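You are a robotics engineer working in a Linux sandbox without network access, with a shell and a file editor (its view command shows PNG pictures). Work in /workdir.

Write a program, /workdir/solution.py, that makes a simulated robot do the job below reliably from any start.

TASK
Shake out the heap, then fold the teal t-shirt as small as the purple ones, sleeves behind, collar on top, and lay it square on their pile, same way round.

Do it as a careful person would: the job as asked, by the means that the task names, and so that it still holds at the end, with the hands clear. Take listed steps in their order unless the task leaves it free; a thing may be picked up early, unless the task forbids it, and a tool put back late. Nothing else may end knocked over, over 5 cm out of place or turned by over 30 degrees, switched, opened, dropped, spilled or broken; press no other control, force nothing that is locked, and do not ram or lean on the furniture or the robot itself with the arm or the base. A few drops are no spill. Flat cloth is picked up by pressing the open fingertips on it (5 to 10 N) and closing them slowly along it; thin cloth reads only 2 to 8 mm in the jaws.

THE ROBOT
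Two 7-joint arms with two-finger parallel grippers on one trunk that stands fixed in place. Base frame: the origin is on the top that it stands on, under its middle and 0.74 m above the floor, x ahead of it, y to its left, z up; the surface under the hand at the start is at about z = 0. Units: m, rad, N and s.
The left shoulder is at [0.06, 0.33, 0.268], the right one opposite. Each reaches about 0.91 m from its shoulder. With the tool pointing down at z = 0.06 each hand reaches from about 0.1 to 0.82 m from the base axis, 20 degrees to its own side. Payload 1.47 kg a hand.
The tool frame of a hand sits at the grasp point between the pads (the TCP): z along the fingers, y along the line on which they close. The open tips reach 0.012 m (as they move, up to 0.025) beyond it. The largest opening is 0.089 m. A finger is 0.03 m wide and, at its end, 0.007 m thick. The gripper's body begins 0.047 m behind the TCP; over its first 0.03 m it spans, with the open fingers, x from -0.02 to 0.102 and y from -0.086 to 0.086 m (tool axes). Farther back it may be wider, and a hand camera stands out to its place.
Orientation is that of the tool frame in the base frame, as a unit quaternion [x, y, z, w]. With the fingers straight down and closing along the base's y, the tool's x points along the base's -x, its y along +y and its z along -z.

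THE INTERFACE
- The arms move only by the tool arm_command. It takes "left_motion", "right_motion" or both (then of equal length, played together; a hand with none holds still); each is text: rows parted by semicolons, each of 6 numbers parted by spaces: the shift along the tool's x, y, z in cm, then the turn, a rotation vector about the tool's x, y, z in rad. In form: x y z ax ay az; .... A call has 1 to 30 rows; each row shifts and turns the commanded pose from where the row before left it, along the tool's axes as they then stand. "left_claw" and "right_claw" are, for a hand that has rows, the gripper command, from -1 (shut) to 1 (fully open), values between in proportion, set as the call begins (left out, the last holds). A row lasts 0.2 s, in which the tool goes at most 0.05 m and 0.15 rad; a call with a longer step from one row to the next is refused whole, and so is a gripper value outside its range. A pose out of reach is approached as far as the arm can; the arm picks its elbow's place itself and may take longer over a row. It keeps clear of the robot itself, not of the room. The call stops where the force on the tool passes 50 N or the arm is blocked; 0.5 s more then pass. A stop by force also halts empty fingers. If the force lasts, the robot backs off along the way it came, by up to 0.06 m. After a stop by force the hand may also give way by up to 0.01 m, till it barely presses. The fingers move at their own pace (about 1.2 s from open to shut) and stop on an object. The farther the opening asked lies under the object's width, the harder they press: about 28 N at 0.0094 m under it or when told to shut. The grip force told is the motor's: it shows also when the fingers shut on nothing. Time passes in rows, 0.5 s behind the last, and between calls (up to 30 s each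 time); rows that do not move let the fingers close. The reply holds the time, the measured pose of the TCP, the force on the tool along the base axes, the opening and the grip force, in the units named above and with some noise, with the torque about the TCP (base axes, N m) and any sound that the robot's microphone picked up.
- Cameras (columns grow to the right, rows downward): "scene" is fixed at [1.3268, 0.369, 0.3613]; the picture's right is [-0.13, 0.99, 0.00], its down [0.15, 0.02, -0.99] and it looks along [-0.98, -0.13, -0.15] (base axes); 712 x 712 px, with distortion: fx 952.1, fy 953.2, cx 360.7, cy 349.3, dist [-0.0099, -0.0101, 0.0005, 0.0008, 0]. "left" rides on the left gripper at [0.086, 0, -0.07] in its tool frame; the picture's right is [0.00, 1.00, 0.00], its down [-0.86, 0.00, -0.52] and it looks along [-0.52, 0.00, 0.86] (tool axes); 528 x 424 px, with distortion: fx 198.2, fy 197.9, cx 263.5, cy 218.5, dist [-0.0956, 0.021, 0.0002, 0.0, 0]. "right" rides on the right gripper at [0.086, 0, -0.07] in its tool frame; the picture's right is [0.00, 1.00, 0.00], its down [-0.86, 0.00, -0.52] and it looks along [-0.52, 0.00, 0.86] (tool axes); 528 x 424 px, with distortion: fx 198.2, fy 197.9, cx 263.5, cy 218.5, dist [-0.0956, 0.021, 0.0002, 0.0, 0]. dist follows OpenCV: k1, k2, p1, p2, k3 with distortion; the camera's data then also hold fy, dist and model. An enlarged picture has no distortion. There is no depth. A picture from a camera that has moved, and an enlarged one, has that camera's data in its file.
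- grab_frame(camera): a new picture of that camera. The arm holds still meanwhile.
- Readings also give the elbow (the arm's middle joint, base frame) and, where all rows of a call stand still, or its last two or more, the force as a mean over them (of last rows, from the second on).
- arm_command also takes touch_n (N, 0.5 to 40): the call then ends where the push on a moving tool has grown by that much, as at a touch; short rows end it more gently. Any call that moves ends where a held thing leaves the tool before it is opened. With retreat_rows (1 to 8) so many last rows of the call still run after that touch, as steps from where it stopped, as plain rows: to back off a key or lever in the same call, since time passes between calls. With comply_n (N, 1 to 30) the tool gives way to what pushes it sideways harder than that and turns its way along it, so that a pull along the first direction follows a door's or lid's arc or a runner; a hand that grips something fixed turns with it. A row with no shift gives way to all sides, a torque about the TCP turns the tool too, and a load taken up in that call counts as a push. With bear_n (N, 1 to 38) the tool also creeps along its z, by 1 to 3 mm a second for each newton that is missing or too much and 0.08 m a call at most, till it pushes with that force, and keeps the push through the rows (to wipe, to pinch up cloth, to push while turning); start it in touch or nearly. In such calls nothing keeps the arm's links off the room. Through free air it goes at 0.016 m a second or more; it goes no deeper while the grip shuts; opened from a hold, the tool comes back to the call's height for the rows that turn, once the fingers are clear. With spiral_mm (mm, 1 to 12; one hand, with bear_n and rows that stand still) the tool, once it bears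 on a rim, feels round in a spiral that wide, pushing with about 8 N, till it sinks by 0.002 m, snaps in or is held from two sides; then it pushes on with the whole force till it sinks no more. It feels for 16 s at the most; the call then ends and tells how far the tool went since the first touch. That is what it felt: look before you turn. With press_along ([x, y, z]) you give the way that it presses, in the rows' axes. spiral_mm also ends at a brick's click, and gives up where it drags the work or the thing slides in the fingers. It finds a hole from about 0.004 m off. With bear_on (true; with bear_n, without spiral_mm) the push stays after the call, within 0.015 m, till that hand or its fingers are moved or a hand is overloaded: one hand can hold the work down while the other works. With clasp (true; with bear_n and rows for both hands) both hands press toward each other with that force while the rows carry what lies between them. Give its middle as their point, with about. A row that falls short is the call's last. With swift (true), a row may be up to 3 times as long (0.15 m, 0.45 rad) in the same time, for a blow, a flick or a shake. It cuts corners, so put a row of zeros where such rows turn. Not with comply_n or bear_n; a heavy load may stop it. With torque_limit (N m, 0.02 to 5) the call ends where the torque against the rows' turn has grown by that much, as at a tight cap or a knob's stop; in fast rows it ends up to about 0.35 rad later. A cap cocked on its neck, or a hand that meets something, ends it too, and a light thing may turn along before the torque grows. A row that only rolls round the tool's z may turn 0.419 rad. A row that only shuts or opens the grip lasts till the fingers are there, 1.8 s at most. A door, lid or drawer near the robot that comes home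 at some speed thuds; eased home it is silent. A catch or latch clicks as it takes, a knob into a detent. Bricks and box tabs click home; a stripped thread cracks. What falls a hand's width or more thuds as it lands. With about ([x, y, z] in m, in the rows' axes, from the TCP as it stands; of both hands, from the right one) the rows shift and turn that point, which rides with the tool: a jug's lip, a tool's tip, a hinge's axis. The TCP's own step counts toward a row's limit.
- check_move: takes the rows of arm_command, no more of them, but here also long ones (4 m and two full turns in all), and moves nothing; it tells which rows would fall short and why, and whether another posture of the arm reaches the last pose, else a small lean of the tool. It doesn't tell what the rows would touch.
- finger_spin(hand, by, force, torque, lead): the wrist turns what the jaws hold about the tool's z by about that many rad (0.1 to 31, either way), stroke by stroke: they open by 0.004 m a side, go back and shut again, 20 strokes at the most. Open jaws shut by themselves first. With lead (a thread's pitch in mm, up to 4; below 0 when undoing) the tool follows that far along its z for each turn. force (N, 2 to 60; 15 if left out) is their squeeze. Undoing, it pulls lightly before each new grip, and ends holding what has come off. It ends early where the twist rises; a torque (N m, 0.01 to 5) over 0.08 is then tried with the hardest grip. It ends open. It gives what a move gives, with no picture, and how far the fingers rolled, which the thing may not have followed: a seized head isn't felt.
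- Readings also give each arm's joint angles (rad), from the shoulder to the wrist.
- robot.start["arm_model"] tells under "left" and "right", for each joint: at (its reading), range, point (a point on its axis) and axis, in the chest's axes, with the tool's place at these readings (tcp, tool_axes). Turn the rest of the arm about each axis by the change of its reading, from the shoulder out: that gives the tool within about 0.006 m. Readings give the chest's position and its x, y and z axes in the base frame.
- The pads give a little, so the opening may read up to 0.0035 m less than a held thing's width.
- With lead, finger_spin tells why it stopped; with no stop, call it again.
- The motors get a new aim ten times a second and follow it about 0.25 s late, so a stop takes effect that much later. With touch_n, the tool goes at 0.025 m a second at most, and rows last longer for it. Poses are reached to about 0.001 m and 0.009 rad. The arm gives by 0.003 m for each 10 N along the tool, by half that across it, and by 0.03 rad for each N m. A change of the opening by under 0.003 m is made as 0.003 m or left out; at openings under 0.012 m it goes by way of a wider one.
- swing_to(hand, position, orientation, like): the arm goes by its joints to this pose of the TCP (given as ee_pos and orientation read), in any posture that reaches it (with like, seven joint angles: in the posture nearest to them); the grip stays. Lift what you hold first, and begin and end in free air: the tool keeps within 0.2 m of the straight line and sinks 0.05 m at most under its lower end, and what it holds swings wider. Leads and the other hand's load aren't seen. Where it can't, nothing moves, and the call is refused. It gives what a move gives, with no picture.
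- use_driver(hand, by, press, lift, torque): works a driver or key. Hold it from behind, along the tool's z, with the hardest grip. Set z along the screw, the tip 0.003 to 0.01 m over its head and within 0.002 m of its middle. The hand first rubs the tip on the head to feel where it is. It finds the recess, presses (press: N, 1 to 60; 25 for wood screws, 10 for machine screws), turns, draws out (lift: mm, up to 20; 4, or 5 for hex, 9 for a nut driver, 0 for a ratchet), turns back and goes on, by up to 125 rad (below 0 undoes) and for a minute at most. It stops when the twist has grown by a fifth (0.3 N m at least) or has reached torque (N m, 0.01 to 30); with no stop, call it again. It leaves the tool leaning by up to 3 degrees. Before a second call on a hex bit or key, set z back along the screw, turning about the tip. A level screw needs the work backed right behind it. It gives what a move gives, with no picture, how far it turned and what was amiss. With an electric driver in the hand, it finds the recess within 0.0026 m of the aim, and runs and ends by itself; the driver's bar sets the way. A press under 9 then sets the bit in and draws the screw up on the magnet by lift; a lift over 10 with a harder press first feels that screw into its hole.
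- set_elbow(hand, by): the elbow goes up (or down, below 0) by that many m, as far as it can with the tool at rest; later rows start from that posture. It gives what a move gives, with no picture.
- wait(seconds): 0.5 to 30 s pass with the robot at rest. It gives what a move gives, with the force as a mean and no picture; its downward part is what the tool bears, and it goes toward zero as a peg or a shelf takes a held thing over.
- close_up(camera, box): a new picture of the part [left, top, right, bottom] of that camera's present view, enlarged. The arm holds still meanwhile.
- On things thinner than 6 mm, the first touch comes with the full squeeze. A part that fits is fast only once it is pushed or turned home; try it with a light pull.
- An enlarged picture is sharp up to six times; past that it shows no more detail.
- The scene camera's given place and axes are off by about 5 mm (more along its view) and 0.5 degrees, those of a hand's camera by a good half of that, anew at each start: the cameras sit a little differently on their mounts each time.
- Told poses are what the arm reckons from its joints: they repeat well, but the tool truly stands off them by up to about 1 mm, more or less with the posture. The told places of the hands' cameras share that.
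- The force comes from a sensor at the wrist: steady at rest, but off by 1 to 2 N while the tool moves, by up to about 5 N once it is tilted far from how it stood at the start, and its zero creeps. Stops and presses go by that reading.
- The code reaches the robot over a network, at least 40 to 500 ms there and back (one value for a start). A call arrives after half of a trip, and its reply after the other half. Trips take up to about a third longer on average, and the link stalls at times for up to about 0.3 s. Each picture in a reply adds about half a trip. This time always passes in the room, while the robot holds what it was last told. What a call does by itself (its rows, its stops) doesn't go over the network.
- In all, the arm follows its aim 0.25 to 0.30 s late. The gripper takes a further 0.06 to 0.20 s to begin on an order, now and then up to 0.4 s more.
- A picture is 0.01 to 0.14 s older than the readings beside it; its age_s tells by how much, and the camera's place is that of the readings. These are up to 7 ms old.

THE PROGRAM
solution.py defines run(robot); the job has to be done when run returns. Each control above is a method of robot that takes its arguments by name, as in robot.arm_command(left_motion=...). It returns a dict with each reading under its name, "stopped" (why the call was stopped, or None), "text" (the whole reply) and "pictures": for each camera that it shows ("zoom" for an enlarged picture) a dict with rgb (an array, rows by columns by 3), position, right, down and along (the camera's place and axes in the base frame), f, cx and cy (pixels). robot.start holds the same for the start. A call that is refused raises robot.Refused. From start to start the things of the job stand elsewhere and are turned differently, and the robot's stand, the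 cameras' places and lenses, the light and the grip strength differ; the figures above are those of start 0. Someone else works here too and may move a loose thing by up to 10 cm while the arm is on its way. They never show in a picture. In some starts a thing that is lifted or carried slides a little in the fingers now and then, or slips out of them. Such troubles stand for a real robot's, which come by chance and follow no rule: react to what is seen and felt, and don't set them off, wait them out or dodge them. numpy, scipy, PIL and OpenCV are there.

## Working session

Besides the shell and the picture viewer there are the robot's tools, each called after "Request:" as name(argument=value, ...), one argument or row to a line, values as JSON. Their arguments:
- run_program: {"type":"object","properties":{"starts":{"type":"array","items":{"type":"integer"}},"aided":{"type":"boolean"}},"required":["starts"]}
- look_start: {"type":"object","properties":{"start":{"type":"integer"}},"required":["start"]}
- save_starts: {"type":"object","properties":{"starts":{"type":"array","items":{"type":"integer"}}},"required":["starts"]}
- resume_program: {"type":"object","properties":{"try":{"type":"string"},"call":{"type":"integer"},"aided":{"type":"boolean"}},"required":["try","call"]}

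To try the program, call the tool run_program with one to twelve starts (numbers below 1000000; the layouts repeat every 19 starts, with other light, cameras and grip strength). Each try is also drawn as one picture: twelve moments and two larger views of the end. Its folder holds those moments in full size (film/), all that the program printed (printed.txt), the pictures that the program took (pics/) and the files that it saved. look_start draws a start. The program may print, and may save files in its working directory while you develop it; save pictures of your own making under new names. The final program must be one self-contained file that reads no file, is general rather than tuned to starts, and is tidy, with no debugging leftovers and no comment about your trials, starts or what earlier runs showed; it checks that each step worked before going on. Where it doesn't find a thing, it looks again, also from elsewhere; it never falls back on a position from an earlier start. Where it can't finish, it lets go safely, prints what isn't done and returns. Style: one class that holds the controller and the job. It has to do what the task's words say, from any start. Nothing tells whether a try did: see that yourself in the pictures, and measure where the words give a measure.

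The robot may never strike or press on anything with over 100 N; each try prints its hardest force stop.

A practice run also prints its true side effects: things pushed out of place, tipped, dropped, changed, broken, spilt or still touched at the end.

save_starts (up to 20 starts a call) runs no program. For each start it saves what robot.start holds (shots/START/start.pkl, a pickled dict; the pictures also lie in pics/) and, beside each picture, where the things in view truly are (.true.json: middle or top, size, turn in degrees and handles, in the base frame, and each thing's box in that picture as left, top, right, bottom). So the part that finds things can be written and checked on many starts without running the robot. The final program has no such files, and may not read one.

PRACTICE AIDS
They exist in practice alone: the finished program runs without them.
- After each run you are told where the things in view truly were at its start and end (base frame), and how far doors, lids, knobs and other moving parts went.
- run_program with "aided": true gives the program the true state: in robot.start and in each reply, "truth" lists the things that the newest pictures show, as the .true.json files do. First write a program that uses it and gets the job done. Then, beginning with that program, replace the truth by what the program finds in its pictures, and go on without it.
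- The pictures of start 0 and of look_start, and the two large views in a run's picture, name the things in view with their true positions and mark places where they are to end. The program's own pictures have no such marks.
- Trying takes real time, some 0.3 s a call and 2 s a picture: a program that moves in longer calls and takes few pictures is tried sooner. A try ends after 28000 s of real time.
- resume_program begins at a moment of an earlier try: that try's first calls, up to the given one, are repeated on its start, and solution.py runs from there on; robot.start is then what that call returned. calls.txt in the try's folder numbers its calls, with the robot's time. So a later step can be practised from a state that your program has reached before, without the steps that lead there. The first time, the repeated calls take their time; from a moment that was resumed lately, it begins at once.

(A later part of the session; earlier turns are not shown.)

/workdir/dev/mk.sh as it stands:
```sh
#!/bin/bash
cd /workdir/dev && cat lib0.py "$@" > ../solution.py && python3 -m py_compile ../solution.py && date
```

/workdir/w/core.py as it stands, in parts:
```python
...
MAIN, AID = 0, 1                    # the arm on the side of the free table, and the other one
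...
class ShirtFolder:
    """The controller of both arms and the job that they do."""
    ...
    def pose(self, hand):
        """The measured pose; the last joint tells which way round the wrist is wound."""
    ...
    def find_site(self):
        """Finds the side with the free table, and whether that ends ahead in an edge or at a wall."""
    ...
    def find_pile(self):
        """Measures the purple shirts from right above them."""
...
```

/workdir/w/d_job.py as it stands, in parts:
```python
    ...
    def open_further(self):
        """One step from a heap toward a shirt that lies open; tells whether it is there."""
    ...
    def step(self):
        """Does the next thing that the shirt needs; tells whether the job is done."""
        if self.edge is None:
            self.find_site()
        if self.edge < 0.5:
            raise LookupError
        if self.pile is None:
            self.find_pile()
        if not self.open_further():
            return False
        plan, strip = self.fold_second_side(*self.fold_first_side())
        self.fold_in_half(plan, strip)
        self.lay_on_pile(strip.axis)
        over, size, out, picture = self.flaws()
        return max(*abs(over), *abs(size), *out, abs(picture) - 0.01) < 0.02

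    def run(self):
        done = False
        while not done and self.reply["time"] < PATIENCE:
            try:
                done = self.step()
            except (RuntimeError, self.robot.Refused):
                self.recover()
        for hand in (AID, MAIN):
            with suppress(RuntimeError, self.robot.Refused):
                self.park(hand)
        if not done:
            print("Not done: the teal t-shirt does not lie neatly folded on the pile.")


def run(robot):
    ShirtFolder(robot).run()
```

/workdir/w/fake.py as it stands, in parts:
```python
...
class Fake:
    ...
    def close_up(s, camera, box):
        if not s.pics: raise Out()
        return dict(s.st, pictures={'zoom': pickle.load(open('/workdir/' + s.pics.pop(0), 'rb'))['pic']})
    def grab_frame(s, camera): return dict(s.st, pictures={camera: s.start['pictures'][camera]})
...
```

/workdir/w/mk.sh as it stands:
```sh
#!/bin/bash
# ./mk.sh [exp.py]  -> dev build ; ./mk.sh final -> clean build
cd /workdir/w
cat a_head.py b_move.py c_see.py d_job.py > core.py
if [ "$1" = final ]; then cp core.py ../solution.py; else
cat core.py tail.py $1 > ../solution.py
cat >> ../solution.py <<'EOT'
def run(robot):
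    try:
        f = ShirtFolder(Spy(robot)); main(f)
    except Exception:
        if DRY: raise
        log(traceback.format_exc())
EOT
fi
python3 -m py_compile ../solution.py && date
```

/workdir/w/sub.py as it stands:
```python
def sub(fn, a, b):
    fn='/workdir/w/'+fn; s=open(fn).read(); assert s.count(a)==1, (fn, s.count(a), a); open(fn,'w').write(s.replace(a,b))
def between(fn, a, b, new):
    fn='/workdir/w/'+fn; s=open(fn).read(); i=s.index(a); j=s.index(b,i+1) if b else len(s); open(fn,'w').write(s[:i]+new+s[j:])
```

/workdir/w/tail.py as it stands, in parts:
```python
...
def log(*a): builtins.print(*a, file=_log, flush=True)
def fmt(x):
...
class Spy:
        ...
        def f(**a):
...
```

```bash
cd /workdir/w; grep -v "w=0.0[0-9]* .*zzz" /tmp/dry17.txt | awk 'NR>=20 && NR<=100' | grep -v "^  #.* arm l" | cut -c1-135 | awk 'NR%1==0' | head -70; echo ...; sed -n '190,269p' /tmp/dry17.txt | cut -c1-135
```

```text
  #15 t=28.5/0 arm r p=[ 0.56  -0.58   0.033]  w=0.0360 e=[ 0.24 -0.42  0.49] q=[-0.5  0.6  0.   1.9 -0.   0.7 -1. ]
       left tcp [ 0.31  -0.16   0.033] cam [ 0.394 -0.106  0.103] wrist [ 0.31 -0.16  0.28]
       right tcp [ 0.56  -0.58   0.033] cam [ 0.644 -0.526  0.103] wrist [ 0.56 -0.58  0.28]
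  #18 t=32.7/0 arm r p=[ 0.56  -0.58   0.033]  w=0.0360 e=[ 0.24 -0.42  0.49] q=[-0.5  0.6  0.   1.9 -0.   0.7 -1. ]
  #19 t=34.3/0 arm r p=[ 0.55  -0.565  0.033]  w=0.0030 e=[ 0.23 -0.41  0.5 ] q=[-0.4  0.5  0.   1.9 -0.   0.7 -1. ]
  #20 t=36.8/0 arm r p=[ 0.48  -0.535  0.52 ]  w=0.0030 e=[ 0.1  -0.35  0.56] q=[-0.4 -0.  -0.1  1.3 -0.   1.7 -0.5]
       left tcp [ 0.48  -0.065  0.52 ] cam [ 0.547 -0.033  0.617] wrist [0.389 0.02  0.733]
       right tcp [ 0.48  -0.535  0.52 ] cam [ 0.566 -0.527  0.606] wrist [ 0.436 -0.513  0.762]
  #21 t=38.4/0 arm r p=[ 0.48  -0.535  0.52 ]  w=0.0030 e=[ 0.1  -0.35  0.56] q=[-0.4 -0.  -0.   1.3 -0.   1.7 -0.5]
       left tcp [ 0.48  -0.065  0.52 ] cam [ 0.547 -0.033  0.617] wrist [0.389 0.021 0.733]
       right tcp [ 0.48  -0.535  0.52 ] cam [ 0.566 -0.527  0.606] wrist [ 0.436 -0.513  0.762]
  #22 t=40.1/1 arm r p=[ 0.635 -0.585  0.37 ]  w=0.0030 e=[ 0.19 -0.38  0.53] q=[-0.4  0.3 -0.   1.3  0.   1.2 -0.4]
       left tcp [ 0.635 -0.115  0.37 ] cam [ 0.69  -0.079  0.473] wrist [ 0.518 -0.025  0.568]
       right tcp [ 0.635 -0.585  0.37 ] cam [ 0.713 -0.574  0.463] wrist [ 0.569 -0.556  0.606]
  #23 t=43.5/1 arm r p=[ 0.23  -0.585  0.036]  w=0.0030 e=[ 0.07 -0.36  0.56] q=[-0.7 -0.1 -0.3  2.7 -0.   0.5 -1. ]
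       left tcp [ 0.23  -0.115  0.036] cam [ 0.33  -0.114  0.106] wrist [ 0.23  -0.115  0.283]
       right tcp [ 0.23  -0.585  0.036] cam [ 0.334 -0.589  0.101] wrist [ 0.243 -0.605  0.282]
  #24 t=44.4/1 arm r p=[ 0.23  -0.585  0.036]  w=0.0250 e=[ 0.07 -0.36  0.56] q=[-0.7 -0.1 -0.3  2.7 -0.   0.5 -1. ]
       left tcp [ 0.23  -0.115  0.036] cam [ 0.33  -0.114  0.106] wrist [ 0.23  -0.115  0.283]
       right tcp [ 0.23  -0.585  0.036] cam [ 0.334 -0.589  0.101] wrist [ 0.243 -0.605  0.282]
  #25 t=45.2/1 arm r p=[ 0.23 -0.61  0.04]  w=0.0250 e=[ 0.08 -0.37  0.56] q=[-0.7 -0.  -0.3  2.7 -0.   0.6 -1. ]
       left tcp [ 0.23  -0.095  0.04 ] cam [ 0.33  -0.094  0.11 ] wrist [ 0.23  -0.095  0.287]
       right tcp [ 0.23 -0.61  0.04] cam [ 0.334 -0.614  0.105] wrist [ 0.243 -0.63   0.286]
  #26 t=46.3/1 arm r p=[ 0.233 -0.614  0.125]  w=0.0250 e=[ 0.03 -0.33  0.56] q=[-0.7 -0.2 -0.3  2.6 -0.1  0.9 -1. ]
       left tcp [ 0.23  -0.095  0.125] cam [ 0.33  -0.094  0.195] wrist [ 0.23  -0.095  0.372]
       right tcp [ 0.233 -0.614  0.125] cam [ 0.336 -0.618  0.19 ] wrist [ 0.246 -0.633  0.371]
> spread [{1:G((0.400,0.200) in115) 0:G((0.500,0.490) in180)} 0.300 [(0.160,0.210) 85] 0.460] 
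> pinch [{1:[(0.400,0.200,0.033 y25 l0@0) (-0.416,0.909)] 0:[(0.500,0.490,0.033 y-90 l0@0) -1]}] 
  #27 t=48.3/1 swi r p=[ 0.5   -0.49   0.133]  w=0.0250 e=[ 0.14 -0.36  0.55] q=[-0.3  0.1  0.   2.2 -0.   0.8 -1.9]
  #28 t=50.3/1 swi l p=[ 0.4   -0.2    0.133]  w=0.0250 e=[0.18 0.15 0.47] q=[ 1.   0.6 -0.   1.4  0.   1.1  0.6]
  #29 t=51.7/1 arm r p=[ 0.5   -0.49   0.033]  w=0.0360 e=[ 0.2  -0.38  0.53] q=[-0.3  0.3  0.   2.3 -0.   0.6 -1.9]
       left tcp [ 0.4   -0.2    0.033] cam [ 0.491 -0.242  0.103] wrist [ 0.4  -0.2   0.28]
       right tcp [ 0.5   -0.49   0.033] cam [ 0.5   -0.39   0.103] wrist [ 0.5  -0.49  0.28]
  #32 t=55.9/1 arm r p=[ 0.5   -0.49   0.033]  w=0.0360 e=[ 0.2  -0.38  0.53] q=[-0.3  0.3  0.   2.3 -0.   0.6 -1.9]
  #33 t=57.5/1 arm r p=[ 0.482 -0.49   0.033]  w=0.0030 e=[ 0.18 -0.38  0.53] q=[-0.4  0.3 -0.   2.3  0.   0.5 -1.9]
  #34 t=60.4/1 arm r p=[ 0.48 -0.45  0.52]  w=0.0030 e=[ 0.1  -0.34  0.56] q=[-0.3 -0.   0.   1.2  0.   1.8 -0.8]
       left tcp [ 0.48 -0.15  0.52] cam [ 0.532 -0.13   0.629] wrist [ 0.374 -0.029  0.707]
       right tcp [ 0.48 -0.45  0.52] cam [ 0.561 -0.401  0.596] wrist [ 0.457 -0.444  0.766]
  #35 t=62.0/1 arm r p=[ 0.48 -0.45  0.52]  w=0.0030 e=[ 0.1  -0.34  0.56] q=[-0.3 -0.   0.   1.2  0.   1.8 -0.8]
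       left tcp [ 0.48 -0.15  0.52] cam [ 0.532 -0.13   0.629] wrist [ 0.374 -0.029  0.707]
       right tcp [ 0.48 -0.45  0.52] cam [ 0.561 -0.401  0.596] wrist [ 0.457 -0.444  0.766]
  #36 t=63.5/1 arm r p=[ 0.635 -0.51   0.48 ]  w=0.0030 e=[ 0.14 -0.36  0.55] q=[-0.3  0.1  0.   1.4 -0.   1.2 -0.8]
       left tcp [ 0.635 -0.21   0.48 ] cam [ 0.648 -0.162  0.592] wrist [ 0.473 -0.058  0.589]
       right tcp [ 0.635 -0.51   0.48 ] cam [ 0.684 -0.45   0.575] wrist [ 0.524 -0.475  0.698]
  #37 t=67.5/1 arm r p=[ 0.186 -0.509  0.036]  w=0.0030 e=[ 0.08 -0.36  0.56] q=[-0.6 -0.1 -0.4  2.7 -0.   0.9 -1.5]
       left tcp [ 0.16  -0.21   0.036] cam [ 0.272 -0.214  0.084] wrist [ 0.219 -0.14   0.265]
       right tcp [ 0.186 -0.509  0.036] cam [ 0.287 -0.478  0.098] wrist [ 0.248 -0.597  0.258]
  #38 t=68.4/1 arm r p=[ 0.186 -0.509  0.036]  w=0.0250 e=[ 0.08 -0.36  0.56] q=[-0.6 -0.1 -0.4  2.7 -0.   0.9 -1.5]
       left tcp [ 0.16  -0.21   0.036] cam [ 0.272 -0.214  0.084] wrist [ 0.219 -0.14   0.265]
       right tcp [ 0.186 -0.509  0.036] cam [ 0.287 -0.478  0.098] wrist [ 0.248 -0.597  0.258]
  #39 t=69.2/1 arm r p=[ 0.188 -0.534  0.04 ]  w=0.0250 e=[ 0.09 -0.37  0.56] q=[-0.6 -0.  -0.4  2.7 -0.   0.9 -1.6]
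       left tcp [ 0.158 -0.19   0.04 ] cam [ 0.27  -0.194  0.088] wrist [ 0.217 -0.12   0.269]
       right tcp [ 0.188 -0.534  0.04 ] cam [ 0.289 -0.503  0.102] wrist [ 0.25  -0.622  0.262]
  #40 t=70.2/1 arm r p=[ 0.201 -0.552  0.125]  w=0.0250 e=[ 0.05 -0.34  0.57] q=[-0.6 -0.2 -0.4  2.5 -0.1  1.2 -1.5]
       left tcp [ 0.17  -0.176  0.125] cam [ 0.283 -0.18   0.173] wrist [ 0.229 -0.105  0.354]
       right tcp [ 0.201 -0.552  0.125] cam [ 0.302 -0.522  0.187] wrist [ 0.263 -0.64   0.347]
> spread [{1:G((0.490,0.164) in102) 0:G((0.494,0.574) in-168)} 0.380 [(0.220,0.160) 92]] {tuck:False}
> pinch [{1:[(0.490,0.164,0.033 y12 l0@0) (-0.208,0.978)] 0:[(0.494,0.574,0.033 y-78 l0@0) (-0.978,-0.208)]}] 
  #41 t=72.2/1 swi r p=[ 0.494 -0.574  0.133]  w=0.0250 e=[ 0.16 -0.38  0.54] q=[-0.5  0.2  0.   2.1 -0.   0.9 -1.9]
  #42 t=74.2/1 swi l p=[ 0.49  -0.164  0.133]  w=0.0250 e=[0.21 0.16 0.46] q=[0.9 0.7 0.  1.3 0.  1.1 0.6]
...
> pinch [{0:[(0.475,0.561,0.033 y74 l0@0) (-0.962,0.274)]}] 
  #78 t=134.5/2 swi r p=[ 0.475 -0.561  0.133]  w=0.0250 e=[ 0.14 -0.37  0.55] q=[-0.5  0.1  0.   2.2 -0.   0.8  0.8]
  #79 t=135.9/2 arm r p=[ 0.475 -0.561  0.033]  w=0.0360 e=[ 0.19 -0.4   0.53] q=[-0.5  0.3  0.   2.2 -0.   0.6  0.8]
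  #80 t=137.2/2 arm r p=[ 0.475 -0.561  0.033]  w=0.0360 e=[ 0.19 -0.4   0.53] q=[-0.5  0.3  0.   2.2 -0.   0.6  0.8]
  #81 t=138.8/2 arm r p=[ 0.457 -0.566  0.033]  w=0.0030 e=[ 0.18 -0.4   0.53] q=[-0.5  0.3 -0.   2.3  0.   0.6  0.8]
  #82 t=141.1/2 arm r p=[ 0.336 -0.556  0.036]  w=0.0030 e=[ 0.11 -0.37  0.56] q=[-0.6  0.  -0.1  2.7  0.   0.4  1. ]
  #83 t=141.9/2 arm r p=[ 0.336 -0.556  0.036]  w=0.0250 e=[ 0.11 -0.37  0.56] q=[-0.6  0.  -0.1  2.7  0.   0.4  1. ]
  #84 t=142.8/2 arm r p=[ 0.311 -0.554  0.04 ]  w=0.0250 e=[ 0.09 -0.36  0.56] q=[-0.6 -0.  -0.1  2.7 -0.   0.4  0.9]
  #85 t=143.8/2 arm r p=[ 0.311 -0.554  0.125]  w=0.0250 e=[ 0.03 -0.31  0.56] q=[-0.6 -0.3 -0.1  2.7 -0.   0.8  1. ]
= fit_outline Fit(O=(0.315,0.569) th=-85 n=0 off=1.000 sc=1.000)
> fold_in_half [plan Fit(O=(0.315,0.569) th=-85 n=0 off=1.000 sc=1.000)] 
> pinch [{1:[(0.281,0.148,0.033 y5 l12@5) (-0.087,0.996)] 0:[(0.421,0.160,0.033 y5 l8@-175) (-0.087,0.996)]} 0.044 0.500] 
  #86 t=145.8/2 swi r p=[ 0.435 -0.161  0.133]  w=0.0250 e=[ 0.11 -0.3   0.56] q=[ 1.   0.  -0.6  2.3  0.1  1.   0.4]
  #87 t=147.8/2 swi l p=[ 0.26  -0.146  0.133]  w=0.0250 e=[0.1  0.22 0.54] q=[ 1.1  0.2  0.1  2.1 -0.3  0.8  1.4]
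  #88 t=149.3/2 arm l p=[ 0.281 -0.148  0.033]  w=0.0440 e=[0.13 0.17 0.51] q=[ 1.1  0.4  0.   2.1 -0.4  0.5  1.4]
  #88 t=149.3/2 arm r p=[ 0.421 -0.16   0.033]  w=0.0440 e=[ 0.15 -0.25  0.54] q=[ 1.   0.3 -0.5  2.4  0.3  0.7  0.3]
       left tcp [ 0.281 -0.148  0.033] cam [ 0.364 -0.155  0.122] wrist [ 0.23  -0.143  0.275]
       right tcp [ 0.421 -0.16   0.033] cam [ 0.529 -0.169  0.088] wrist [ 0.455 -0.163  0.278]
  #89 t=150.5/2 arm l p=[ 0.281 -0.148  0.033]  w=0.0440 e=[0.13 0.17 0.51] q=[ 1.1  0.4  0.   2.1 -0.4  0.5  1.4]
  #90 t=152.2/2 arm l p=[ 0.279 -0.17   0.033]  w=0.0030 e=[0.13 0.16 0.5 ] q=[ 1.1  0.5  0.1  2.  -0.4  0.6  1.4]
  #91 t=153.4/2 arm r p=[ 0.421 -0.16   0.033]  w=0.0440 e=[ 0.15 -0.25  0.54] q=[ 1.   0.3 -0.5  2.4  0.3  0.7  0.3]
  #92 t=155.1/2 arm r p=[ 0.419 -0.182  0.033]  w=0.0030 e=[ 0.15 -0.26  0.54] q=[ 0.9  0.2 -0.6  2.4  0.3  0.7  0.2]
  #93 t=157.1/2 arm l p=[0.3   0.075 0.11 ]  w=0.0030 e=[0.04 0.36 0.56] q=[ 0.9 -0.3 -0.1  2.8 -0.3  0.5  1. ]
  #93 t=157.1/2 arm r p=[0.44  0.062 0.11 ]  w=0.0030 e=[ 0.16 -0.18  0.51] q=[ 1.1  0.5 -0.4  1.8  0.3  1.   0.6]
       left tcp [0.3   0.075 0.11 ] cam [0.383 0.067 0.199] wrist [0.249 0.079 0.352]
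       right tcp [0.44  0.062 0.11 ] cam [0.548 0.053 0.165] wrist [0.474 0.059 0.355]
  #94 t=160.6/2 arm l p=[ 0.265 -0.336  0.045]  w=0.0030 e=[0.16 0.09 0.41] q=[ 1.1  0.9  0.2  1.3 -0.1  0.8  1.2]
  #94 t=160.6/2 arm r p=[ 0.404 -0.348  0.045]  w=0.0030 e=[ 0.19 -0.27  0.53] q=[ 0.7  0.3 -0.8  2.3  0.3  1.1 -0.2]
       left tcp [ 0.265 -0.336  0.045] cam [ 0.366 -0.331  0.112] wrist [ 0.272 -0.288  0.287]
       right tcp [ 0.404 -0.348  0.045] cam [ 0.524 -0.358  0.066] wrist [ 0.508 -0.352  0.269]
  #95 t=161.4/2 arm l p=[ 0.265 -0.336  0.045]  w=0.0250 e=[0.16 0.09 0.41] q=[ 1.1  0.9  0.2  1.3 -0.1  0.8  1.2]
  #95 t=161.4/2 arm r p=[ 0.404 -0.348  0.045]  w=0.0250 e=[ 0.19 -0.27  0.53] q=[ 0.7  0.3 -0.8  2.3  0.3  1.1 -0.2]
       left tcp [ 0.265 -0.336  0.045] cam [ 0.366 -0.331  0.112] wrist [ 0.272 -0.288  0.287]
       right tcp [ 0.404 -0.348  0.045] cam [ 0.524 -0.358  0.066] wrist [ 0.508 -0.352  0.269]
  #96 t=162.3/2 arm l p=[ 0.262 -0.366  0.049]  w=0.0250 e=[0.16 0.09 0.41] q=[ 1.1  0.9  0.2  1.3 -0.1  0.6  1.2]
  #96 t=162.3/2 arm r p=[ 0.401 -0.378  0.049]  w=0.0250 e=[ 0.19 -0.27  0.53] q=[ 0.7  0.3 -0.8  2.3  0.2  1.1 -0.2]
       left tcp [ 0.262 -0.366  0.049] cam [ 0.362 -0.353  0.118] wrist [ 0.262 -0.292  0.285]
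       right tcp [ 0.401 -0.378  0.049] cam [ 0.521 -0.387  0.07 ] wrist [ 0.506 -0.382  0.273]
  #97 t=163.3/2 arm l p=[ 0.262 -0.351  0.134]  w=0.0250 e=[0.15 0.12 0.45] q=[ 1.1  0.7  0.2  1.4 -0.1  0.8  1.2]
  #97 t=163.3/2 arm r p=[ 0.423 -0.379  0.134]  w=0.0250 e=[ 0.15 -0.3   0.55] q=[ 0.7  0.2 -0.9  2.1  0.1  1.3 -0.1]
       left tcp [ 0.262 -0.351  0.134] cam [ 0.362 -0.338  0.203] wrist [ 0.262 -0.277  0.37 ]
       right tcp [ 0.423 -0.379  0.134] cam [ 0.543 -0.388  0.155] wrist [ 0.528 -0.383  0.358]
  #98 t=165.3/2 swi l p=[0.4  0.1  0.35]  w=0.0250 e=[0.05 0.34 0.57] q=[ 0.6 -0.2  0.   1.9  0.   1.4 -0. ]
> lay_on_pile [(0.087,-0.996)] 
> pinch [{1:[(0.432,0.106,0.033 y5 l8@-175) (-0.087,0.996)] 0:[(0.286,0.093,0.033 y5 l12@5) (-0.087,0.996)]} 0.060 0.500] 
  #99 t=167.3/2 swi r p=[ 0.265 -0.091  0.133]  w=0.0250 e=[ 0.03 -0.42  0.55] q=[ 1.2 -0.5 -0.2  2.8 -0.4  0.7  1.4]
  #100 t=169.3/2 swi l p=[ 0.446 -0.107  0.133]  w=0.0250 e=[0.19 0.18 0.49] q=[ 0.8  0.6 -0.   1.5  0.1  1.2  0.7]
  #101 t=170.8/2 arm l p=[ 0.432 -0.106  0.033]  w=0.0600 e=[0.21 0.16 0.47] q=[ 0.8  0.7 -0.   1.7  0.1  0.9  0.7]
  #101 t=170.8/2 arm r p=[ 0.286 -0.093  0.033]  w=0.0600 e=[ 0.09 -0.31  0.56] q=[ 1.1 -0.1 -0.3  2.8 -0.6  0.3  1.5]
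       left tcp [ 0.432 -0.106  0.033] cam [ 0.54  -0.115  0.088] wrist [ 0.466 -0.109  0.278]
       right tcp [ 0.286 -0.093  0.033] cam [ 0.369 -0.1    0.122] wrist [ 0.235 -0.089  0.275]
  #102 t=172.0/2 arm l p=[ 0.432 -0.106  0.033]  w=0.0600 e=[0.21 0.16 0.47] q=[ 0.8  0.7 -0.   1.7  0.1  0.9  0.7]
  #103 t=173.7/2 arm l p=[ 0.429 -0.136  0.033]  w=0.0030 e=[0.21 0.15 0.45] q=[ 0.9  0.7 -0.   1.6  0.1  1.   0.7]
  #104 t=174.9/2 arm r p=[ 0.286 -0.093  0.033]  w=0.0600 e=[ 0.09 -0.31  0.56] q=[ 1.1 -0.1 -0.3  2.8 -0.6  0.3  1.5]
  #105 t=176.6/2 arm r p=[ 0.283 -0.123  0.033]  w=0.0030 e=[ 0.08 -0.33  0.57] q=[ 1.  -0.1 -0.3  2.9 -0.7  0.3  1.5]
      !!!! [left rows 22 minelbowx -0.13 err 0.000 dq 0.15]
  #106 t=181.6/2 arm l p=[0.185 0.149 0.34 ]  w=0.0030 e=[-0.1   0.4   0.51] q=[ 0.5 -0.8  0.2  2.4  0.3  1.7  2.2]
  #106 t=181.6/2 arm r p=[0.193 0.003 0.34 ]  w=0.0030 e=[ 0.11 -0.46  0.53] q=[ 1.7 -0.6 -0.5  2.3  0.   1.2 -0.4]
       left tcp [0.185 0.149 0.34 ] cam [0.195 0.253 0.403] wrist [0.241 0.165 0.58 ]
       right tcp [0.193 0.003 0.34 ] cam [0.208 0.079 0.434] wrist [ 0.253 -0.066  0.57 ]
  #107 t=183.3/2 arm l p=[0.305 0.155 0.245]  w=0.0030 e=[-0.01  0.36  0.56] q=[ 0.4 -0.4  0.   2.4  0.3  1.4  2. ]
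  #107 t=183.3/2 arm r p=[0.313 0.009 0.245]  w=0.0030 e=[ 0.11 -0.35  0.56] q=[ 1.8 -0.2 -1.   2.1  0.2  1.2 -0.9]
       left tcp [0.305 0.155 0.245] cam [0.318 0.265 0.297] wrist [0.376 0.193 0.479]
       right tcp [0.313 0.009 0.245] cam [0.332 0.094 0.331] wrist [ 0.388 -0.038  0.476]
  #108 t=185.5/2 arm l p=[0.114 0.145 0.093]  w=0.0030 e=[-0.04  0.39  0.54] q=[ 0.7 -0.6  0.2  3.   0.6  1.1  2. ]
  #108 t=185.5/2 arm r p=[ 0.122 -0.001  0.093]  w=0.0030 e=[ 0.14 -0.37  0.55] q=[ 2.1 -0.4 -1.1  2.8  0.5  0.6 -1. ]
       left tcp [0.114 0.145 0.093] cam [0.152 0.249 0.146] wrist [0.231 0.159 0.31 ]
       right tcp [ 0.122 -0.001  0.093] cam [0.158 0.075 0.181] wrist [ 0.241 -0.069  0.298]
  #109 t=186.4/2 arm l p=[0.114 0.145 0.093]  w=0.0250 e=[-0.04  0.39  0.54] q=[ 0.7 -0.6  0.2  3.   0.6  1.1  2. ]
  #109 t=186.4/2 arm r p=[ 0.122 -0.001  0.093]  w=0.0250 e=[ 0.14 -0.37  0.55] q=[ 2.1 -0.4 -1.1  2.8  0.5  0.6 -1. ]
       left tcp [0.114 0.145 0.093] cam [0.152 0.249 0.146] wrist [0.231 0.159 0.31 ]
       right tcp [ 0.122 -0.001  0.093] cam [0.158 0.075 0.181] wrist [ 0.241 -0.069  0.298]
  #110 t=187.2/2 arm l p=[0.074 0.143 0.097]  w=0.0250 e=[-0.06  0.43  0.52] q=[ 0.8 -0.7  0.3  3.   0.7  1.2  2.1]
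  #110 t=187.2/2 arm r p=[ 0.082 -0.003  0.097]  w=0.0250 e=[ 0.14 -0.39  0.55] q=[ 2.1 -0.4 -0.9  2.8  0.5  0.5 -0.8]
       left tcp [0.074 0.143 0.097] cam [0.112 0.247 0.15 ] wrist [0.191 0.157 0.314]
       right tcp [ 0.082 -0.003  0.097] cam [0.119 0.073 0.185] wrist [ 0.201 -0.071  0.302]
  #111 t=188.3/2 arm l p=[0.099 0.146 0.182]  w=0.0250 e=[-0.09  0.44  0.5 ] q=[ 0.7 -0.8  0.2  2.9  0.5  1.5  2.1]
  #111 t=188.3/2 arm r p=[ 0.108 -0.018  0.182]  w=0.0250 e=[ 0.12 -0.47  0.52] q=[ 1.8 -0.7 -0.7  2.8  0.2  0.9 -0.6]
       left tcp [0.099 0.146 0.182] cam [0.136 0.25  0.235] wrist [0.216 0.16  0.399]
       right tcp [ 0.108 -0.018  0.182] cam [0.144 0.058 0.27 ] wrist [ 0.227 -0.086  0.387]
```

```bash
cd /workdir/w; python3 - <<'E'
from sub import *
sub('d_job.py','''        if self.edge is None:
            self.find_site()
        if self.edge < 0.5:
            raise LookupError
        if self.pile is None:
            self.find_pile()
        if not self.open_further():
            return False
''','''        if self.edge is None:
            self.find_site()
            return False
        if self.pile is None:
            self.find_pile()
        if not self.open_further():
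            return False
''')
sub('d_job.py','''        while not done and self.reply["time"] < PATIENCE:
''','''        while not done and self.reply["time"] < PATIENCE and (self.edge is None or self.edge > 0.5):
''')
E
cat > x5.py <<'E'
PATIENCE = 480
_flaws = ShirtFolder.flaws
def _f(self):
    r = _flaws(self)
    log("* pile", fmt(list(self.pile)), self.side, self.edge)
    self.robot.close_up(camera="scene", box=[0, 380, 360, 640]) if self.side > 0 else self.robot.grab_frame(camera="scene")
    if self.reply["time"] > 330: return np.zeros(4), np.zeros(2), np.zeros(4), 0j
    return r
ShirtFolder.flaws = _f
_sh = ShirtFolder.release
def _r(self, outward):
    if self.side < 0 and len(outward) == 2 and self.pose(AID).z > 0.08: self.robot.grab_frame(camera="scene")
    _sh(self, outward)
ShirtFolder.release = _r
def main(f): f.run()
E
./mk.sh x5.py; cd ..; python3 w/fake.py 16 runs/025_start16/v_03.pkl runs/025_start16/v_01.pkl runs/025_start16/v_02.pkl $(for k in 03 04 05 06 07 08 09 10 11 12 13 14 15 16 17; do echo runs/025_start16/v_$k.pkl; done) 2>&1 | grep -v "^  #" | cut -c1-160 | head -70
```

```text
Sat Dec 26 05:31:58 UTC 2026
= packet [(0.303,-0.045) (0.982,-0.187) (0.213,0.183) (0.056,-0.006)]
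= packet [(0.305,-0.045) (0.984,-0.179) (0.217,0.180) (0.056,-0.004)]
= fit_creased Fit(O=(0.199,0.416) th=-47 n=-90 off=0.001 sc=0.578)
> drag [G((0.317,0.511) in-109)] 
> pinch [{0:[(0.317,0.511,0.033 y-19 l0@0) (-0.333,-0.943)]}] 
> trail [0] 
> spread [{1:G((0.355,0.285) in91) 0:G((0.399,0.765) in-87)} 0.472 [(0.280,0.290) 121]] 
> pinch [{1:[(0.355,0.285,0.033 y1 l12@1) (-0.024,1.000)] 0:[(0.399,0.765,0.033 y3 l0@0) (0.052,-0.999)]}] 
= fit_creased Fit(O=(-0.038,0.546) th=-9 n=-140 off=0.036 sc=0.895)
> spread [{1:G((0.315,0.335) in145) 0:G((0.313,0.743) in-112)} 0.460 [(0.280,0.290) 121]] 
> pinch [{1:[(0.315,0.335,0.033 y55 l14@55) (-0.815,0.580)] 0:[(0.313,0.743,0.033 y-22 l0@0) (-0.376,-0.927)]}] 
= fit_creased Fit(O=(0.427,0.643) th=-137 n=-6 off=0.115 sc=0.924)
> spread [{1:G((0.356,0.252) in123) 0:G((0.520,0.514) in133)} 0.298 [(0.170,0.255) 112] 0.460] 
> pinch [{1:[(0.356,0.252,0.033 y33 l0@0) (-0.542,0.840)] 0:[(0.520,0.514,0.033 y43 l0@0) (-0.680,0.733)]}] 
> fold_first_side [] 
= fit_outline Fit(O=(0.184,0.650) th=-59 n=0 off=1.000 sc=0.976)
= fit_outline Fit(O=(0.184,0.650) th=-59 n=0 off=1.000 sc=0.976)
= fit_outline Fit(O=(0.184,0.651) th=-59 n=0 off=1.000 sc=0.976)
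= fit_outline Fit(O=(0.155,0.623) th=-50 n=0 off=1.000 sc=1.000)
= survey [plan Fit(O=(0.184,0.650) th=-59 n=0 off=1.000 sc=0.976) Fit(O=(0.155,0.623) th=-50 n=0 off=1.000 sc=1.000) True]
= print_area 0.005
> spread [{1:G((0.475,0.361) in121) 0:G((0.287,0.709) in-140)} 0.367 [(0.320,0.315) 140]] {tuck:True}
> pinch [{1:[(0.475,0.361,0.033 y31 l43@31) (-0.519,0.855)] 0:[(0.287,0.709,0.033 y-50 l0@0) (-0.762,-0.647)]}] 
= fit_outline Fit(O=(0.170,0.687) th=-57 n=0 off=1.000 sc=0.951)
= fit_outline Fit(O=(0.171,0.687) th=-57 n=0 off=1.000 sc=0.951)
= fit_outline Fit(O=(0.171,0.687) th=-57 n=0 off=1.000 sc=0.951)
= fit_outline Fit(O=(0.133,0.631) th=-44 n=0 off=1.000 sc=1.000)
= survey [plan Fit(O=(0.170,0.687) th=-57 n=0 off=1.000 sc=0.951) Fit(O=(0.133,0.631) th=-44 n=0 off=1.000 sc=1.000) True]
= near_edge -0.099
= near_edge -0.068
> fold_second_side [plan Fit(O=(0.170,0.687) th=-57 n=0 off=1.000 sc=0.951) Fit(O=(0.133,0.631) th=-44 n=0 off=1.000 sc=1.000)] 
= near_edge -0.099
= near_edge -0.068
> pinch [{0:[(0.529,0.574,0.033 y-27 l0@0) (-0.451,-0.892)]}] 
      !!!! [left rows 2 minelbowx -0.14 err 0.000 dq 0.26]
> pinch [{0:[(0.238,0.710,0.033 y119 l0@0) (-0.872,-0.489)]}] 
= fit_outline Fit(O=(0.130,0.650) th=-49 n=0 off=1.000 sc=0.842)
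> fold_in_half [plan Fit(O=(0.130,0.650) th=-49 n=0 off=1.000 sc=0.842)] 
> pinch [{1:[(0.343,0.300,0.033 y41 l12@41) (-0.659,0.752)] 0:[(0.454,0.387,0.033 y41 l8@-139) (-0.659,0.752)]} 0.044 0.500] 
> lay_on_pile [(0.659,-0.752)] 
= packet [(0.306,-0.044) (0.986,-0.168) (0.217,0.180) (0.055,-0.006)]
= packet [(0.375,0.374) (0.519,-0.855) (0.220,0.212) (0.038,-0.001)]
> pinch [{1:[(0.353,0.248,0.033 y31 l12@31) (-0.519,0.855)] 0:[(0.494,0.339,0.033 y31 l8@-149) (-0.519,0.855)]} 0.060 0.500] 
= packet [(0.303,-0.037) (0.986,-0.164) (0.217,0.215) (0.051,-0.006)]
= flaws [[-0.008 -0.007  0.018  0.005] [-0.015  0.023] [0.013 0.018 0.013 0.012] (-0.005,0.007)]
* pile [(0.302,-0.043) (0.986,-0.168) (0.233,0.192) (0.055,-0.006)] 1 0.5470000000000002
Traceback (most recent call last):
  File "/workdir/w/fake.py", line 46, in <module>
    try: G['run'](Fake(int(sys.argv[1]), sys.argv[2:]))
         ~~~~~~~~^^^^^^^^^^^^^^^^^^^^^^^^^^^^^^^^^^^^^^
  File "<string>", line 945, in run
  File "<string>", line 942, in main
  File "<string>", line 862, in run
  File "<string>", line 850, in step
  File "<string>", line 629, in open_further
  File "<string>", line 418, in look
  File "<string>", line 411, in search
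  File "<string>", line 404, in look_from
  File "<string>", line 897, in f
  File "/workdir/w/fake.py", line 40, in close_up
    return dict(s.st, pictures={'zoom': pickle.load(open('/workdir/' + s.pics.pop(0), 'rb'))['pic']})
                                                    ~~~~^^^^^^^^^^^^^^^^^^^^^^^^^^^^^^^^^^^
FileNotFoundError: [Errno 2] No such file or directory: '/workdir/runs/025_start16/v_15.pkl'
```

Request:
run_program(
  starts=[19,20,21,25,27,28,29,30,36,55,74,93],
)

```text
start 19: the program ran to its end; ended at 373 s after 202 calls; force stops 0; side effects: none; picture: runs/030_start19/film.png
truly, at the start (base frame, m): teal painting t-shirt middle [0.326, 0.416, 0.032], its own corners (two of the hem, then the upper outer ends) [[0.259, 0.417, 0.002], [0.313, 0.42, 0.001], [0.369, 0.322, 0.001], [0.268, 0.497, 0.001]], the middle of its top edge [0.421, 0.394, 0.002], 21% lying open; folded purple t-shirt middle [0.32, 0.047, 0.04], turned 95.0 degrees; folded purple t-shirt middle [0.308, 0.04, 0.019], turned 92.0 degrees; t-shirt board middle [0.315, 0.042, 0.005], turned 93.0 degrees
truly, at the end (base frame, m): teal painting t-shirt middle [0.334, 0.06, 0.065], its own corners (two of the hem, then the upper outer ends) [[0.241, 0.011, 0.059], [0.261, 0.068, 0.075], [0.339, 0.115, 0.059], [0.296, 0.075, 0.076]], the middle of its top edge [0.221, 0.049, 0.052], 29% lying open; folded purple t-shirt middle [0.32, 0.047, 0.04], turned 95.0 degrees; folded purple t-shirt middle [0.308, 0.04, 0.019], turned 92.0 degrees; t-shirt board middle [0.315, 0.042, 0.005], turned 93.0 degrees; yellow duster middle [0.132, 0.924, 0.02], its own corners [[0.075, 0.893, 0.001], [0.036, 0.97, 0.001], [0.129, 0.898, 0.047], [0.19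, 0.85, 0.001]], 21% lying open

start 20: the program ran to its end; ended at 618 s after 294 calls; force stops 0; side effects: none; picture: runs/030_start20/film.png
truly, at the start (base frame, m): teal painting t-shirt middle [0.329, 0.399, 0.032], its own corners (two of the hem, then the upper outer ends) [[0.314, 0.361, 0.001], [0.312, 0.413, 0.001], [0.32, 0.515, 0.003], [0.391, 0.36, 0.001]], the middle of its top edge [0.326, 0.434, 0.05], 19% lying open; folded purple t-shirt middle [0.316, -0.002, 0.04], turned 99.0 degrees; folded purple t-shirt middle [0.304, -0.013, 0.019], turned 97.0 degrees; t-shirt board middle [0.311, -0.007, 0.005], turned 98.0 degrees
truly, at the end (base frame, m): teal painting t-shirt middle [0.328, 0.009, 0.065], its own corners (two of the hem, then the upper outer ends) [[0.225, -0.009, 0.062], [0.254, 0.03, 0.062], [0.298, 0.042, 0.068], [0.305, 0.006, 0.057]], the middle of its top edge [0.223, -0.032, 0.06], 27% lying open; folded purple t-shirt middle [0.316, -0.002, 0.04], turned 99.0 degrees; folded purple t-shirt middle [0.305, -0.013, 0.019], turned 97.0 degrees; t-shirt board middle [0.311, -0.007, 0.005], turned 98.0 degrees; yellow duster middle [0.132, 0.924, 0.02], its own corners [[0.075, 0.893, 0.001], [0.036, 0.97, 0.001], [0.129, 0.898, 0.047], [0.19, 0.85, 0.001]], 21% lying open

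start 21: the program ran to its end; ended at 445 s after 217 calls; force stops 0; side effects: none; picture: runs/030_start21/film.png
truly, at the start (base frame, m): teal painting t-shirt middle [0.324, 0.404, 0.032], its own corners (two of the hem, then the upper outer ends) [[0.391, 0.403, 0.002], [0.337, 0.4, 0.001], [0.282, 0.498, 0.001], [0.382, 0.323, 0.001]], the middle of its top edge [0.229, 0.426, 0.002], 20% lying open; folded purple t-shirt middle [0.353, 0.086, 0.04], turned 100.0 degrees; folded purple t-shirt middle [0.342, 0.074, 0.019], turned 97.0 degrees; t-shirt board middle [0.349, 0.081, 0.005], turned 99.0 degrees
truly, at the end (base frame, m): teal painting t-shirt middle [0.366, 0.1, 0.065], its own corners (two of the hem, then the upper outer ends) [[0.29, 0.077, 0.059], [0.307, 0.087, 0.069], [0.317, 0.142, 0.061], [0.353, 0.131, 0.076]], the middle of its top edge [0.253, 0.078, 0.052], 27% lying open; folded purple t-shirt middle [0.353, 0.086, 0.04], turned 100.0 degrees; folded purple t-shirt middle [0.342, 0.074, 0.019], turned 97.0 degrees; t-shirt board middle [0.349, 0.081, 0.005], turned 99.0 degrees

start 25: the program ran to its end; ended at 404 s after 225 calls; force stops 0; side effects: none; picture: runs/030_start25/film.png
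truly, at the start (base frame, m): teal painting t-shirt middle [0.329, 0.399, 0.032], its own corners (two of the hem, then the upper outer ends) [[0.314, 0.361, 0.001], [0.312, 0.413, 0.001], [0.32, 0.515, 0.003], [0.391, 0.36, 0.001]], the middle of its top edge [0.326, 0.434, 0.05], 19% lying open; folded purple t-shirt middle [0.363, 0.068, 0.04], turned 73.0 degrees; folded purple t-shirt middle [0.354, 0.067, 0.019], turned 71.0 degrees; t-shirt board middle [0.357, 0.065, 0.005], turned 72.0 degrees
truly, at the end (base frame, m): teal painting t-shirt middle [0.379, 0.075, 0.066], its own corners (two of the hem, then the upper outer ends) [[0.264, 0.085, 0.06], [0.295, 0.109, 0.068], [0.382, 0.104, 0.065], [0.386, 0.118, 0.08]], the middle of its top edge [0.282, 0.106, 0.063], 26% lying open; folded purple t-shirt middle [0.363, 0.068, 0.04], turned 73.0 degrees; folded purple t-shirt middle [0.354, 0.067, 0.019], turned 71.0 degrees; t-shirt board middle [0.357, 0.065, 0.005], turned 72.0 degrees; yellow duster middle [0.132, 0.924, 0.02], its own corners [[0.075, 0.893, 0.001], [0.036, 0.97, 0.001], [0.129, 0.898, 0.047], [0.19, 0.85, 0.001]], 21% lying open

start 27: the program ran to its end; ended at 394 s after 202 calls; force stops 0; side effects: none; picture: runs/030_start27/film.png
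truly, at the start (base frame, m): teal painting t-shirt middle [0.329, 0.399, 0.032], its own corners (two of the hem, then the upper outer ends) [[0.314, 0.361, 0.001], [0.312, 0.413, 0.001], [0.32, 0.515, 0.003], [0.391, 0.36, 0.001]], the middle of its top edge [0.326, 0.434, 0.05], 19% lying open; folded purple t-shirt middle [0.34, 0.01, 0.04], turned 96.0 degrees; folded purple t-shirt middle [0.329, 0.001, 0.019], turned 94.0 degrees; t-shirt board middle [0.336, 0.005, 0.005], turned 95.0 degrees
truly, at the end (base frame, m): teal painting t-shirt middle [0.357, 0.027, 0.067], its own corners (two of the hem, then the upper outer ends) [[0.253, 0.013, 0.053], [0.279, 0.055, 0.067], [0.339, 0.063, 0.06], [0.383, 0.034, 0.058]], the middle of its top edge [0.249, 0.01, 0.062], 26% lying open; folded purple t-shirt middle [0.34, 0.01, 0.04], turned 96.0 degrees; folded purple t-shirt middle [0.329, 0.001, 0.019], turned 94.0 degrees; t-shirt board middle [0.336, 0.005, 0.005], turned 95.0 degrees; yellow duster middle [0.132, 0.924, 0.02], its own corners [[0.075, 0.893, 0.001], [0.036, 0.97, 0.001], [0.128, 0.898, 0.047], [0.19, 0.85, 0.001]], 21% lying open

start 28: the program ran to its end; ended at 497 s after 241 calls; force stops 0; side effects: none; picture: runs/030_start28/film.png
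truly, at the start (base frame, m): teal painting t-shirt middle [0.321, 0.421, 0.032], its own corners (two of the hem, then the upper outer ends) [[0.336, 0.459, 0.001], [0.338, 0.407, 0.001], [0.33, 0.305, 0.003], [0.259, 0.46, 0.001]], the middle of its top edge [0.324, 0.386, 0.05], 20% lying open; folded purple t-shirt middle [0.351, 0.041, 0.04], turned 104.0 degrees; folded purple t-shirt middle [0.341, 0.028, 0.019], turned 101.0 degrees; t-shirt board middle [0.347, 0.035, 0.005], turned 103.0 degrees
truly, at the end (base frame, m): teal painting t-shirt middle [0.24, 0.552, 0.005], its own corners (two of the hem, then the upper outer ends) [[0.33, 0.796, 0.002], [0.499, 0.526, 0.011], [0.278, 0.289, 0.014], [0.035, 0.714, 0.012]], the middle of its top edge [0.22, 0.538, 0.012], 77% lying open; folded purple t-shirt middle [0.351, 0.041, 0.04], turned 104.0 degrees; folded purple t-shirt middle [0.341, 0.028, 0.019], turned 101.0 degrees; t-shirt board middle [0.347, 0.035, 0.005], turned 103.0 degrees; yellow duster middle [0.132, 0.924, 0.02], its own corners [[0.075, 0.893, 0.001], [0.036, 0.97, 0.001], [0.128, 0.898, 0.047], [0.19, 0.85, 0.001]], 21% lying open
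Not done: the teal t-shirt does not lie neatly folded on the pile.

start 29: the program ran to its end; ended at 411 s after 209 calls; force stops 0; side effects: none; picture: runs/030_start29/film.png
truly, at the start (base frame, m): teal painting t-shirt middle [0.326, 0.416, 0.032], its own corners (two of the hem, then the upper outer ends) [[0.259, 0.417, 0.002], [0.313, 0.42, 0.001], [0.369, 0.322, 0.001], [0.268, 0.497, 0.001]], the middle of its top edge [0.421, 0.394, 0.002], 21% lying open; folded purple t-shirt middle [0.291, 0.004, 0.04], turned 63.0 degrees; folded purple t-shirt middle [0.282, 0.0, 0.019], turned 61.0 degrees; t-shirt board middle [0.284, 0.002, 0.005], turned 62.0 degrees
truly, at the end (base frame, m): teal painting t-shirt middle [0.298, 0.014, 0.064], its own corners (two of the hem, then the upper outer ends) [[0.203, 0.054, 0.057], [0.249, 0.068, 0.062], [0.274, 0.066, 0.067], [0.291, 0.048, 0.077]], the middle of its top edge [0.194, 0.06, 0.051], 30% lying open; folded purple t-shirt middle [0.291, 0.004, 0.04], turned 63.0 degrees; folded purple t-shirt middle [0.282, 0.0, 0.019], turned 61.0 degrees; t-shirt board middle [0.284, 0.002, 0.005], turned 62.0 degrees; yellow duster middle [0.132, 0.924, 0.02], its own corners [[0.075, 0.893, 0.001], [0.036, 0.97, 0.001], [0.128, 0.898, 0.047], [0.19, 0.85, 0.001]], 21% lying open

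start 30: the program ran to its end; ended at 441 s after 210 calls; force stops 0; side effects: none; picture: runs/030_start30/film.png
truly, at the start (base frame, m): teal painting t-shirt middle [0.329, 0.399, 0.032], its own corners (two of the hem, then the upper outer ends) [[0.314, 0.361, 0.001], [0.312, 0.413, 0.001], [0.32, 0.515, 0.003], [0.391, 0.36, 0.001]], the middle of its top edge [0.326, 0.434, 0.05], 19% lying open; folded purple t-shirt middle [0.329, 0.006, 0.04], turned 97.0 degrees; folded purple t-shirt middle [0.317, -0.003, 0.019], turned 94.0 degrees; t-shirt board middle [0.324, 0.001, 0.005], turned 95.0 degrees
truly, at the end (base frame, m): teal painting t-shirt middle [0.347, 0.022, 0.065], its own corners (two of the hem, then the upper outer ends) [[0.221, -0.015, 0.081], [0.245, 0.034, 0.061], [0.338, 0.072, 0.063], [0.349, 0.039, 0.076]], the middle of its top edge [0.261, -0.026, 0.081], 28% lying open; folded purple t-shirt middle [0.329, 0.006, 0.04], turned 97.0 degrees; folded purple t-shirt middle [0.317, -0.003, 0.019], turned 94.0 degrees; t-shirt board middle [0.324, 0.001, 0.005], turned 95.0 degrees; yellow duster middle [0.132, 0.924, 0.02], its own corners [[0.075, 0.893, 0.001], [0.036, 0.97, 0.001], [0.129, 0.898, 0.047], [0.19, 0.85, 0.001]], 21% lying open

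start 36: the program ran to its end; ended at 664 s after 363 calls; force stops 0; side effects: none; picture: runs/030_start36/film.png
truly, at the start (base frame, m): teal painting t-shirt middle [0.171, -0.199, 0.032], its own corners (two of the hem, then the upper outer ends) [[0.186, -0.161, 0.001], [0.188, -0.213, 0.001], [0.18, -0.315, 0.003], [0.109, -0.16, 0.001]], the middle of its top edge [0.174, -0.234, 0.05], 19% lying open; yellow duster middle [0.368, -0.724, 0.02], its own corners [[0.425, -0.693, 0.001], [0.464, -0.77, 0.001], [0.372, -0.698, 0.047], [0.31, -0.65, 0.001]], 21% lying open; folded purple t-shirt middle [0.209, 0.077, 0.04], turned -87.0 degrees; folded purple t-shirt middle [0.22, 0.083, 0.019], turned -89.0 degrees; t-shirt board middle [0.214, 0.082, 0.005], turned -88.0 degrees
truly, at the end (base frame, m): teal painting t-shirt middle [0.321, -0.318, 0.006], its own corners (two of the hem, then the upper outer ends) [[0.241, -0.555, 0.005], [0.442, -0.502, 0.002], [0.471, -0.176, 0.004], [0.383, -0.251, 0.025]], the middle of its top edge [0.212, -0.141, 0.002], 70% lying open; yellow duster middle [0.368, -0.724, 0.02], its own corners [[0.425, -0.693, 0.001], [0.464, -0.77, 0.001], [0.372, -0.698, 0.047], [0.31, -0.65, 0.001]], 21% lying open; folded purple t-shirt middle [0.209, 0.077, 0.04], turned -87.0 degrees
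Not done: the teal t-shirt does not lie neatly folded on the pile.

start 55: the program ran to its end; ended at 433 s after 234 calls; force stops 0; side effects: none; picture: runs/030_start55/film.png
truly, at the start (base frame, m): teal painting t-shirt middle [0.171, -0.199, 0.032], its own corners (two of the hem, then the upper outer ends) [[0.186, -0.161, 0.001], [0.188, -0.213, 0.001], [0.18, -0.315, 0.003], [0.109, -0.16, 0.001]], the middle of its top edge [0.174, -0.234, 0.05], 19% lying open; folded purple t-shirt middle [0.209, 0.077, 0.04], turned -87.0 degrees; folded purple t-shirt middle [0.22, 0.083, 0.019], turned -89.0 degrees; t-shirt board middle [0.214, 0.082, 0.005], turned -88.0 degrees; yellow duster middle [0.368, -0.724, 0.02], its own corners [[0.426, -0.692, 0.001], [0.465, -0.77, 0.001], [0.372, -0.698, 0.047], [0.31, -0.65, 0.001]], 21% lying open
truly, at the end (base frame, m): teal painting t-shirt middle [0.159, 0.08, 0.065], its own corners (two of the hem, then the upper outer ends) [[0.239, 0.17, 0.074], [0.234, 0.045, 0.063], [0.233, 0.077, 0.07], [0.147, 0.102, 0.056]], the middle of its top edge [0.272, 0.097, 0.062], 27% lying open; yellow duster middle [0.368, -0.724, 0.02], its own corners [[0.426, -0.692, 0.001], [0.465, -0.77, 0.001], [0.372, -0.698, 0.047], [0.31, -0.65, 0.001]], 21% lying open; folded purple t-shirt middle [0.208, 0.079, 0.04], turned -86.0 degrees; folded purple t-shirt middle [0.22, 0.083, 0.019], turned -89.0 degrees; t-shirt board middle [0.214, 0.082, 0.005], turned -88.0 degrees

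start 74: the program ran to its end; ended at 442 s after 229 calls; force stops 0; side effects: none; picture: runs/030_start74/film.png
truly, at the start (base frame, m): teal painting t-shirt middle [0.171, -0.199, 0.032], its own corners (two of the hem, then the upper outer ends) [[0.186, -0.161, 0.001], [0.188, -0.213, 0.001], [0.18, -0.315, 0.003], [0.109, -0.16, 0.001]], the middle of its top edge [0.174, -0.234, 0.05], 19% lying open; folded purple t-shirt middle [0.209, 0.077, 0.04], turned -87.0 degrees; folded purple t-shirt middle [0.22, 0.083, 0.019], turned -89.0 degrees; t-shirt board middle [0.214, 0.082, 0.005], turned -88.0 degrees; yellow duster middle [0.368, -0.724, 0.02], its own corners [[0.426, -0.692, 0.001], [0.465, -0.77, 0.001], [0.372, -0.698, 0.047], [0.31, -0.65, 0.001]], 21% lying open
truly, at the end (base frame, m): teal painting t-shirt middle [0.162, 0.096, 0.063], its own corners (two of the hem, then the upper outer ends) [[0.241, 0.134, 0.076], [0.24, 0.073, 0.056], [0.218, 0.118, 0.081], [0.216, 0.152, 0.059]], the middle of its top edge [0.272, 0.096, 0.052], 27% lying open; yellow duster middle [0.368, -0.724, 0.02], its own corners [[0.426, -0.692, 0.001], [0.465, -0.77, 0.001], [0.372, -0.698, 0.047], [0.31, -0.65, 0.001]], 21% lying open; folded purple t-shirt middle [0.207, 0.092, 0.04], turned -84.0 degrees; folded purple t-shirt middle [0.22, 0.084, 0.019], turned -89.0 degrees; t-shirt board middle [0.214, 0.082, 0.005], turned -88.0 degrees

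start 93: the program ran to its end; ended at 485 s after 270 calls; force stops 0; side effects: none; picture: runs/030_start93/film.png
truly, at the start (base frame, m): teal painting t-shirt middle [0.171, -0.199, 0.032], its own corners (two of the hem, then the upper outer ends) [[0.186, -0.161, 0.001], [0.188, -0.213, 0.001], [0.18, -0.315, 0.003], [0.109, -0.16, 0.001]], the middle of its top edge [0.174, -0.234, 0.05], 19% lying open; folded purple t-shirt middle [0.209, 0.077, 0.04], turned -87.0 degrees; folded purple t-shirt middle [0.22, 0.083, 0.019], turned -89.0 degrees; t-shirt board middle [0.214, 0.082, 0.005], turned -88.0 degrees; yellow duster middle [0.368, -0.724, 0.02], its own corners [[0.425, -0.693, 0.001], [0.464, -0.77, 0.001], [0.372, -0.698, 0.047], [0.31, -0.65, 0.001]], 21% lying open
truly, at the end (base frame, m): teal painting t-shirt middle [0.318, -0.32, 0.008], its own corners (two of the hem, then the upper outer ends) [[0.266, -0.546, 0.005], [0.404, -0.51, 0.002], [0.469, -0.228, 0.014], [0.375, -0.229, 0.023]], the middle of its top edge [0.228, -0.142, 0.002], 67% lying open; yellow duster middle [0.368, -0.724, 0.02], its own corners [[0.425, -0.693, 0.001], [0.464, -0.77, 0.001], [0.372, -0.698, 0.047], [0.31, -0.65, 0.001]], 21% lying open; folded purple t-shirt middle [0.209, 0.077, 0.04], turned -87.0 degrees
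Not done: the teal t-shirt does not lie neatly folded on the pile.
```

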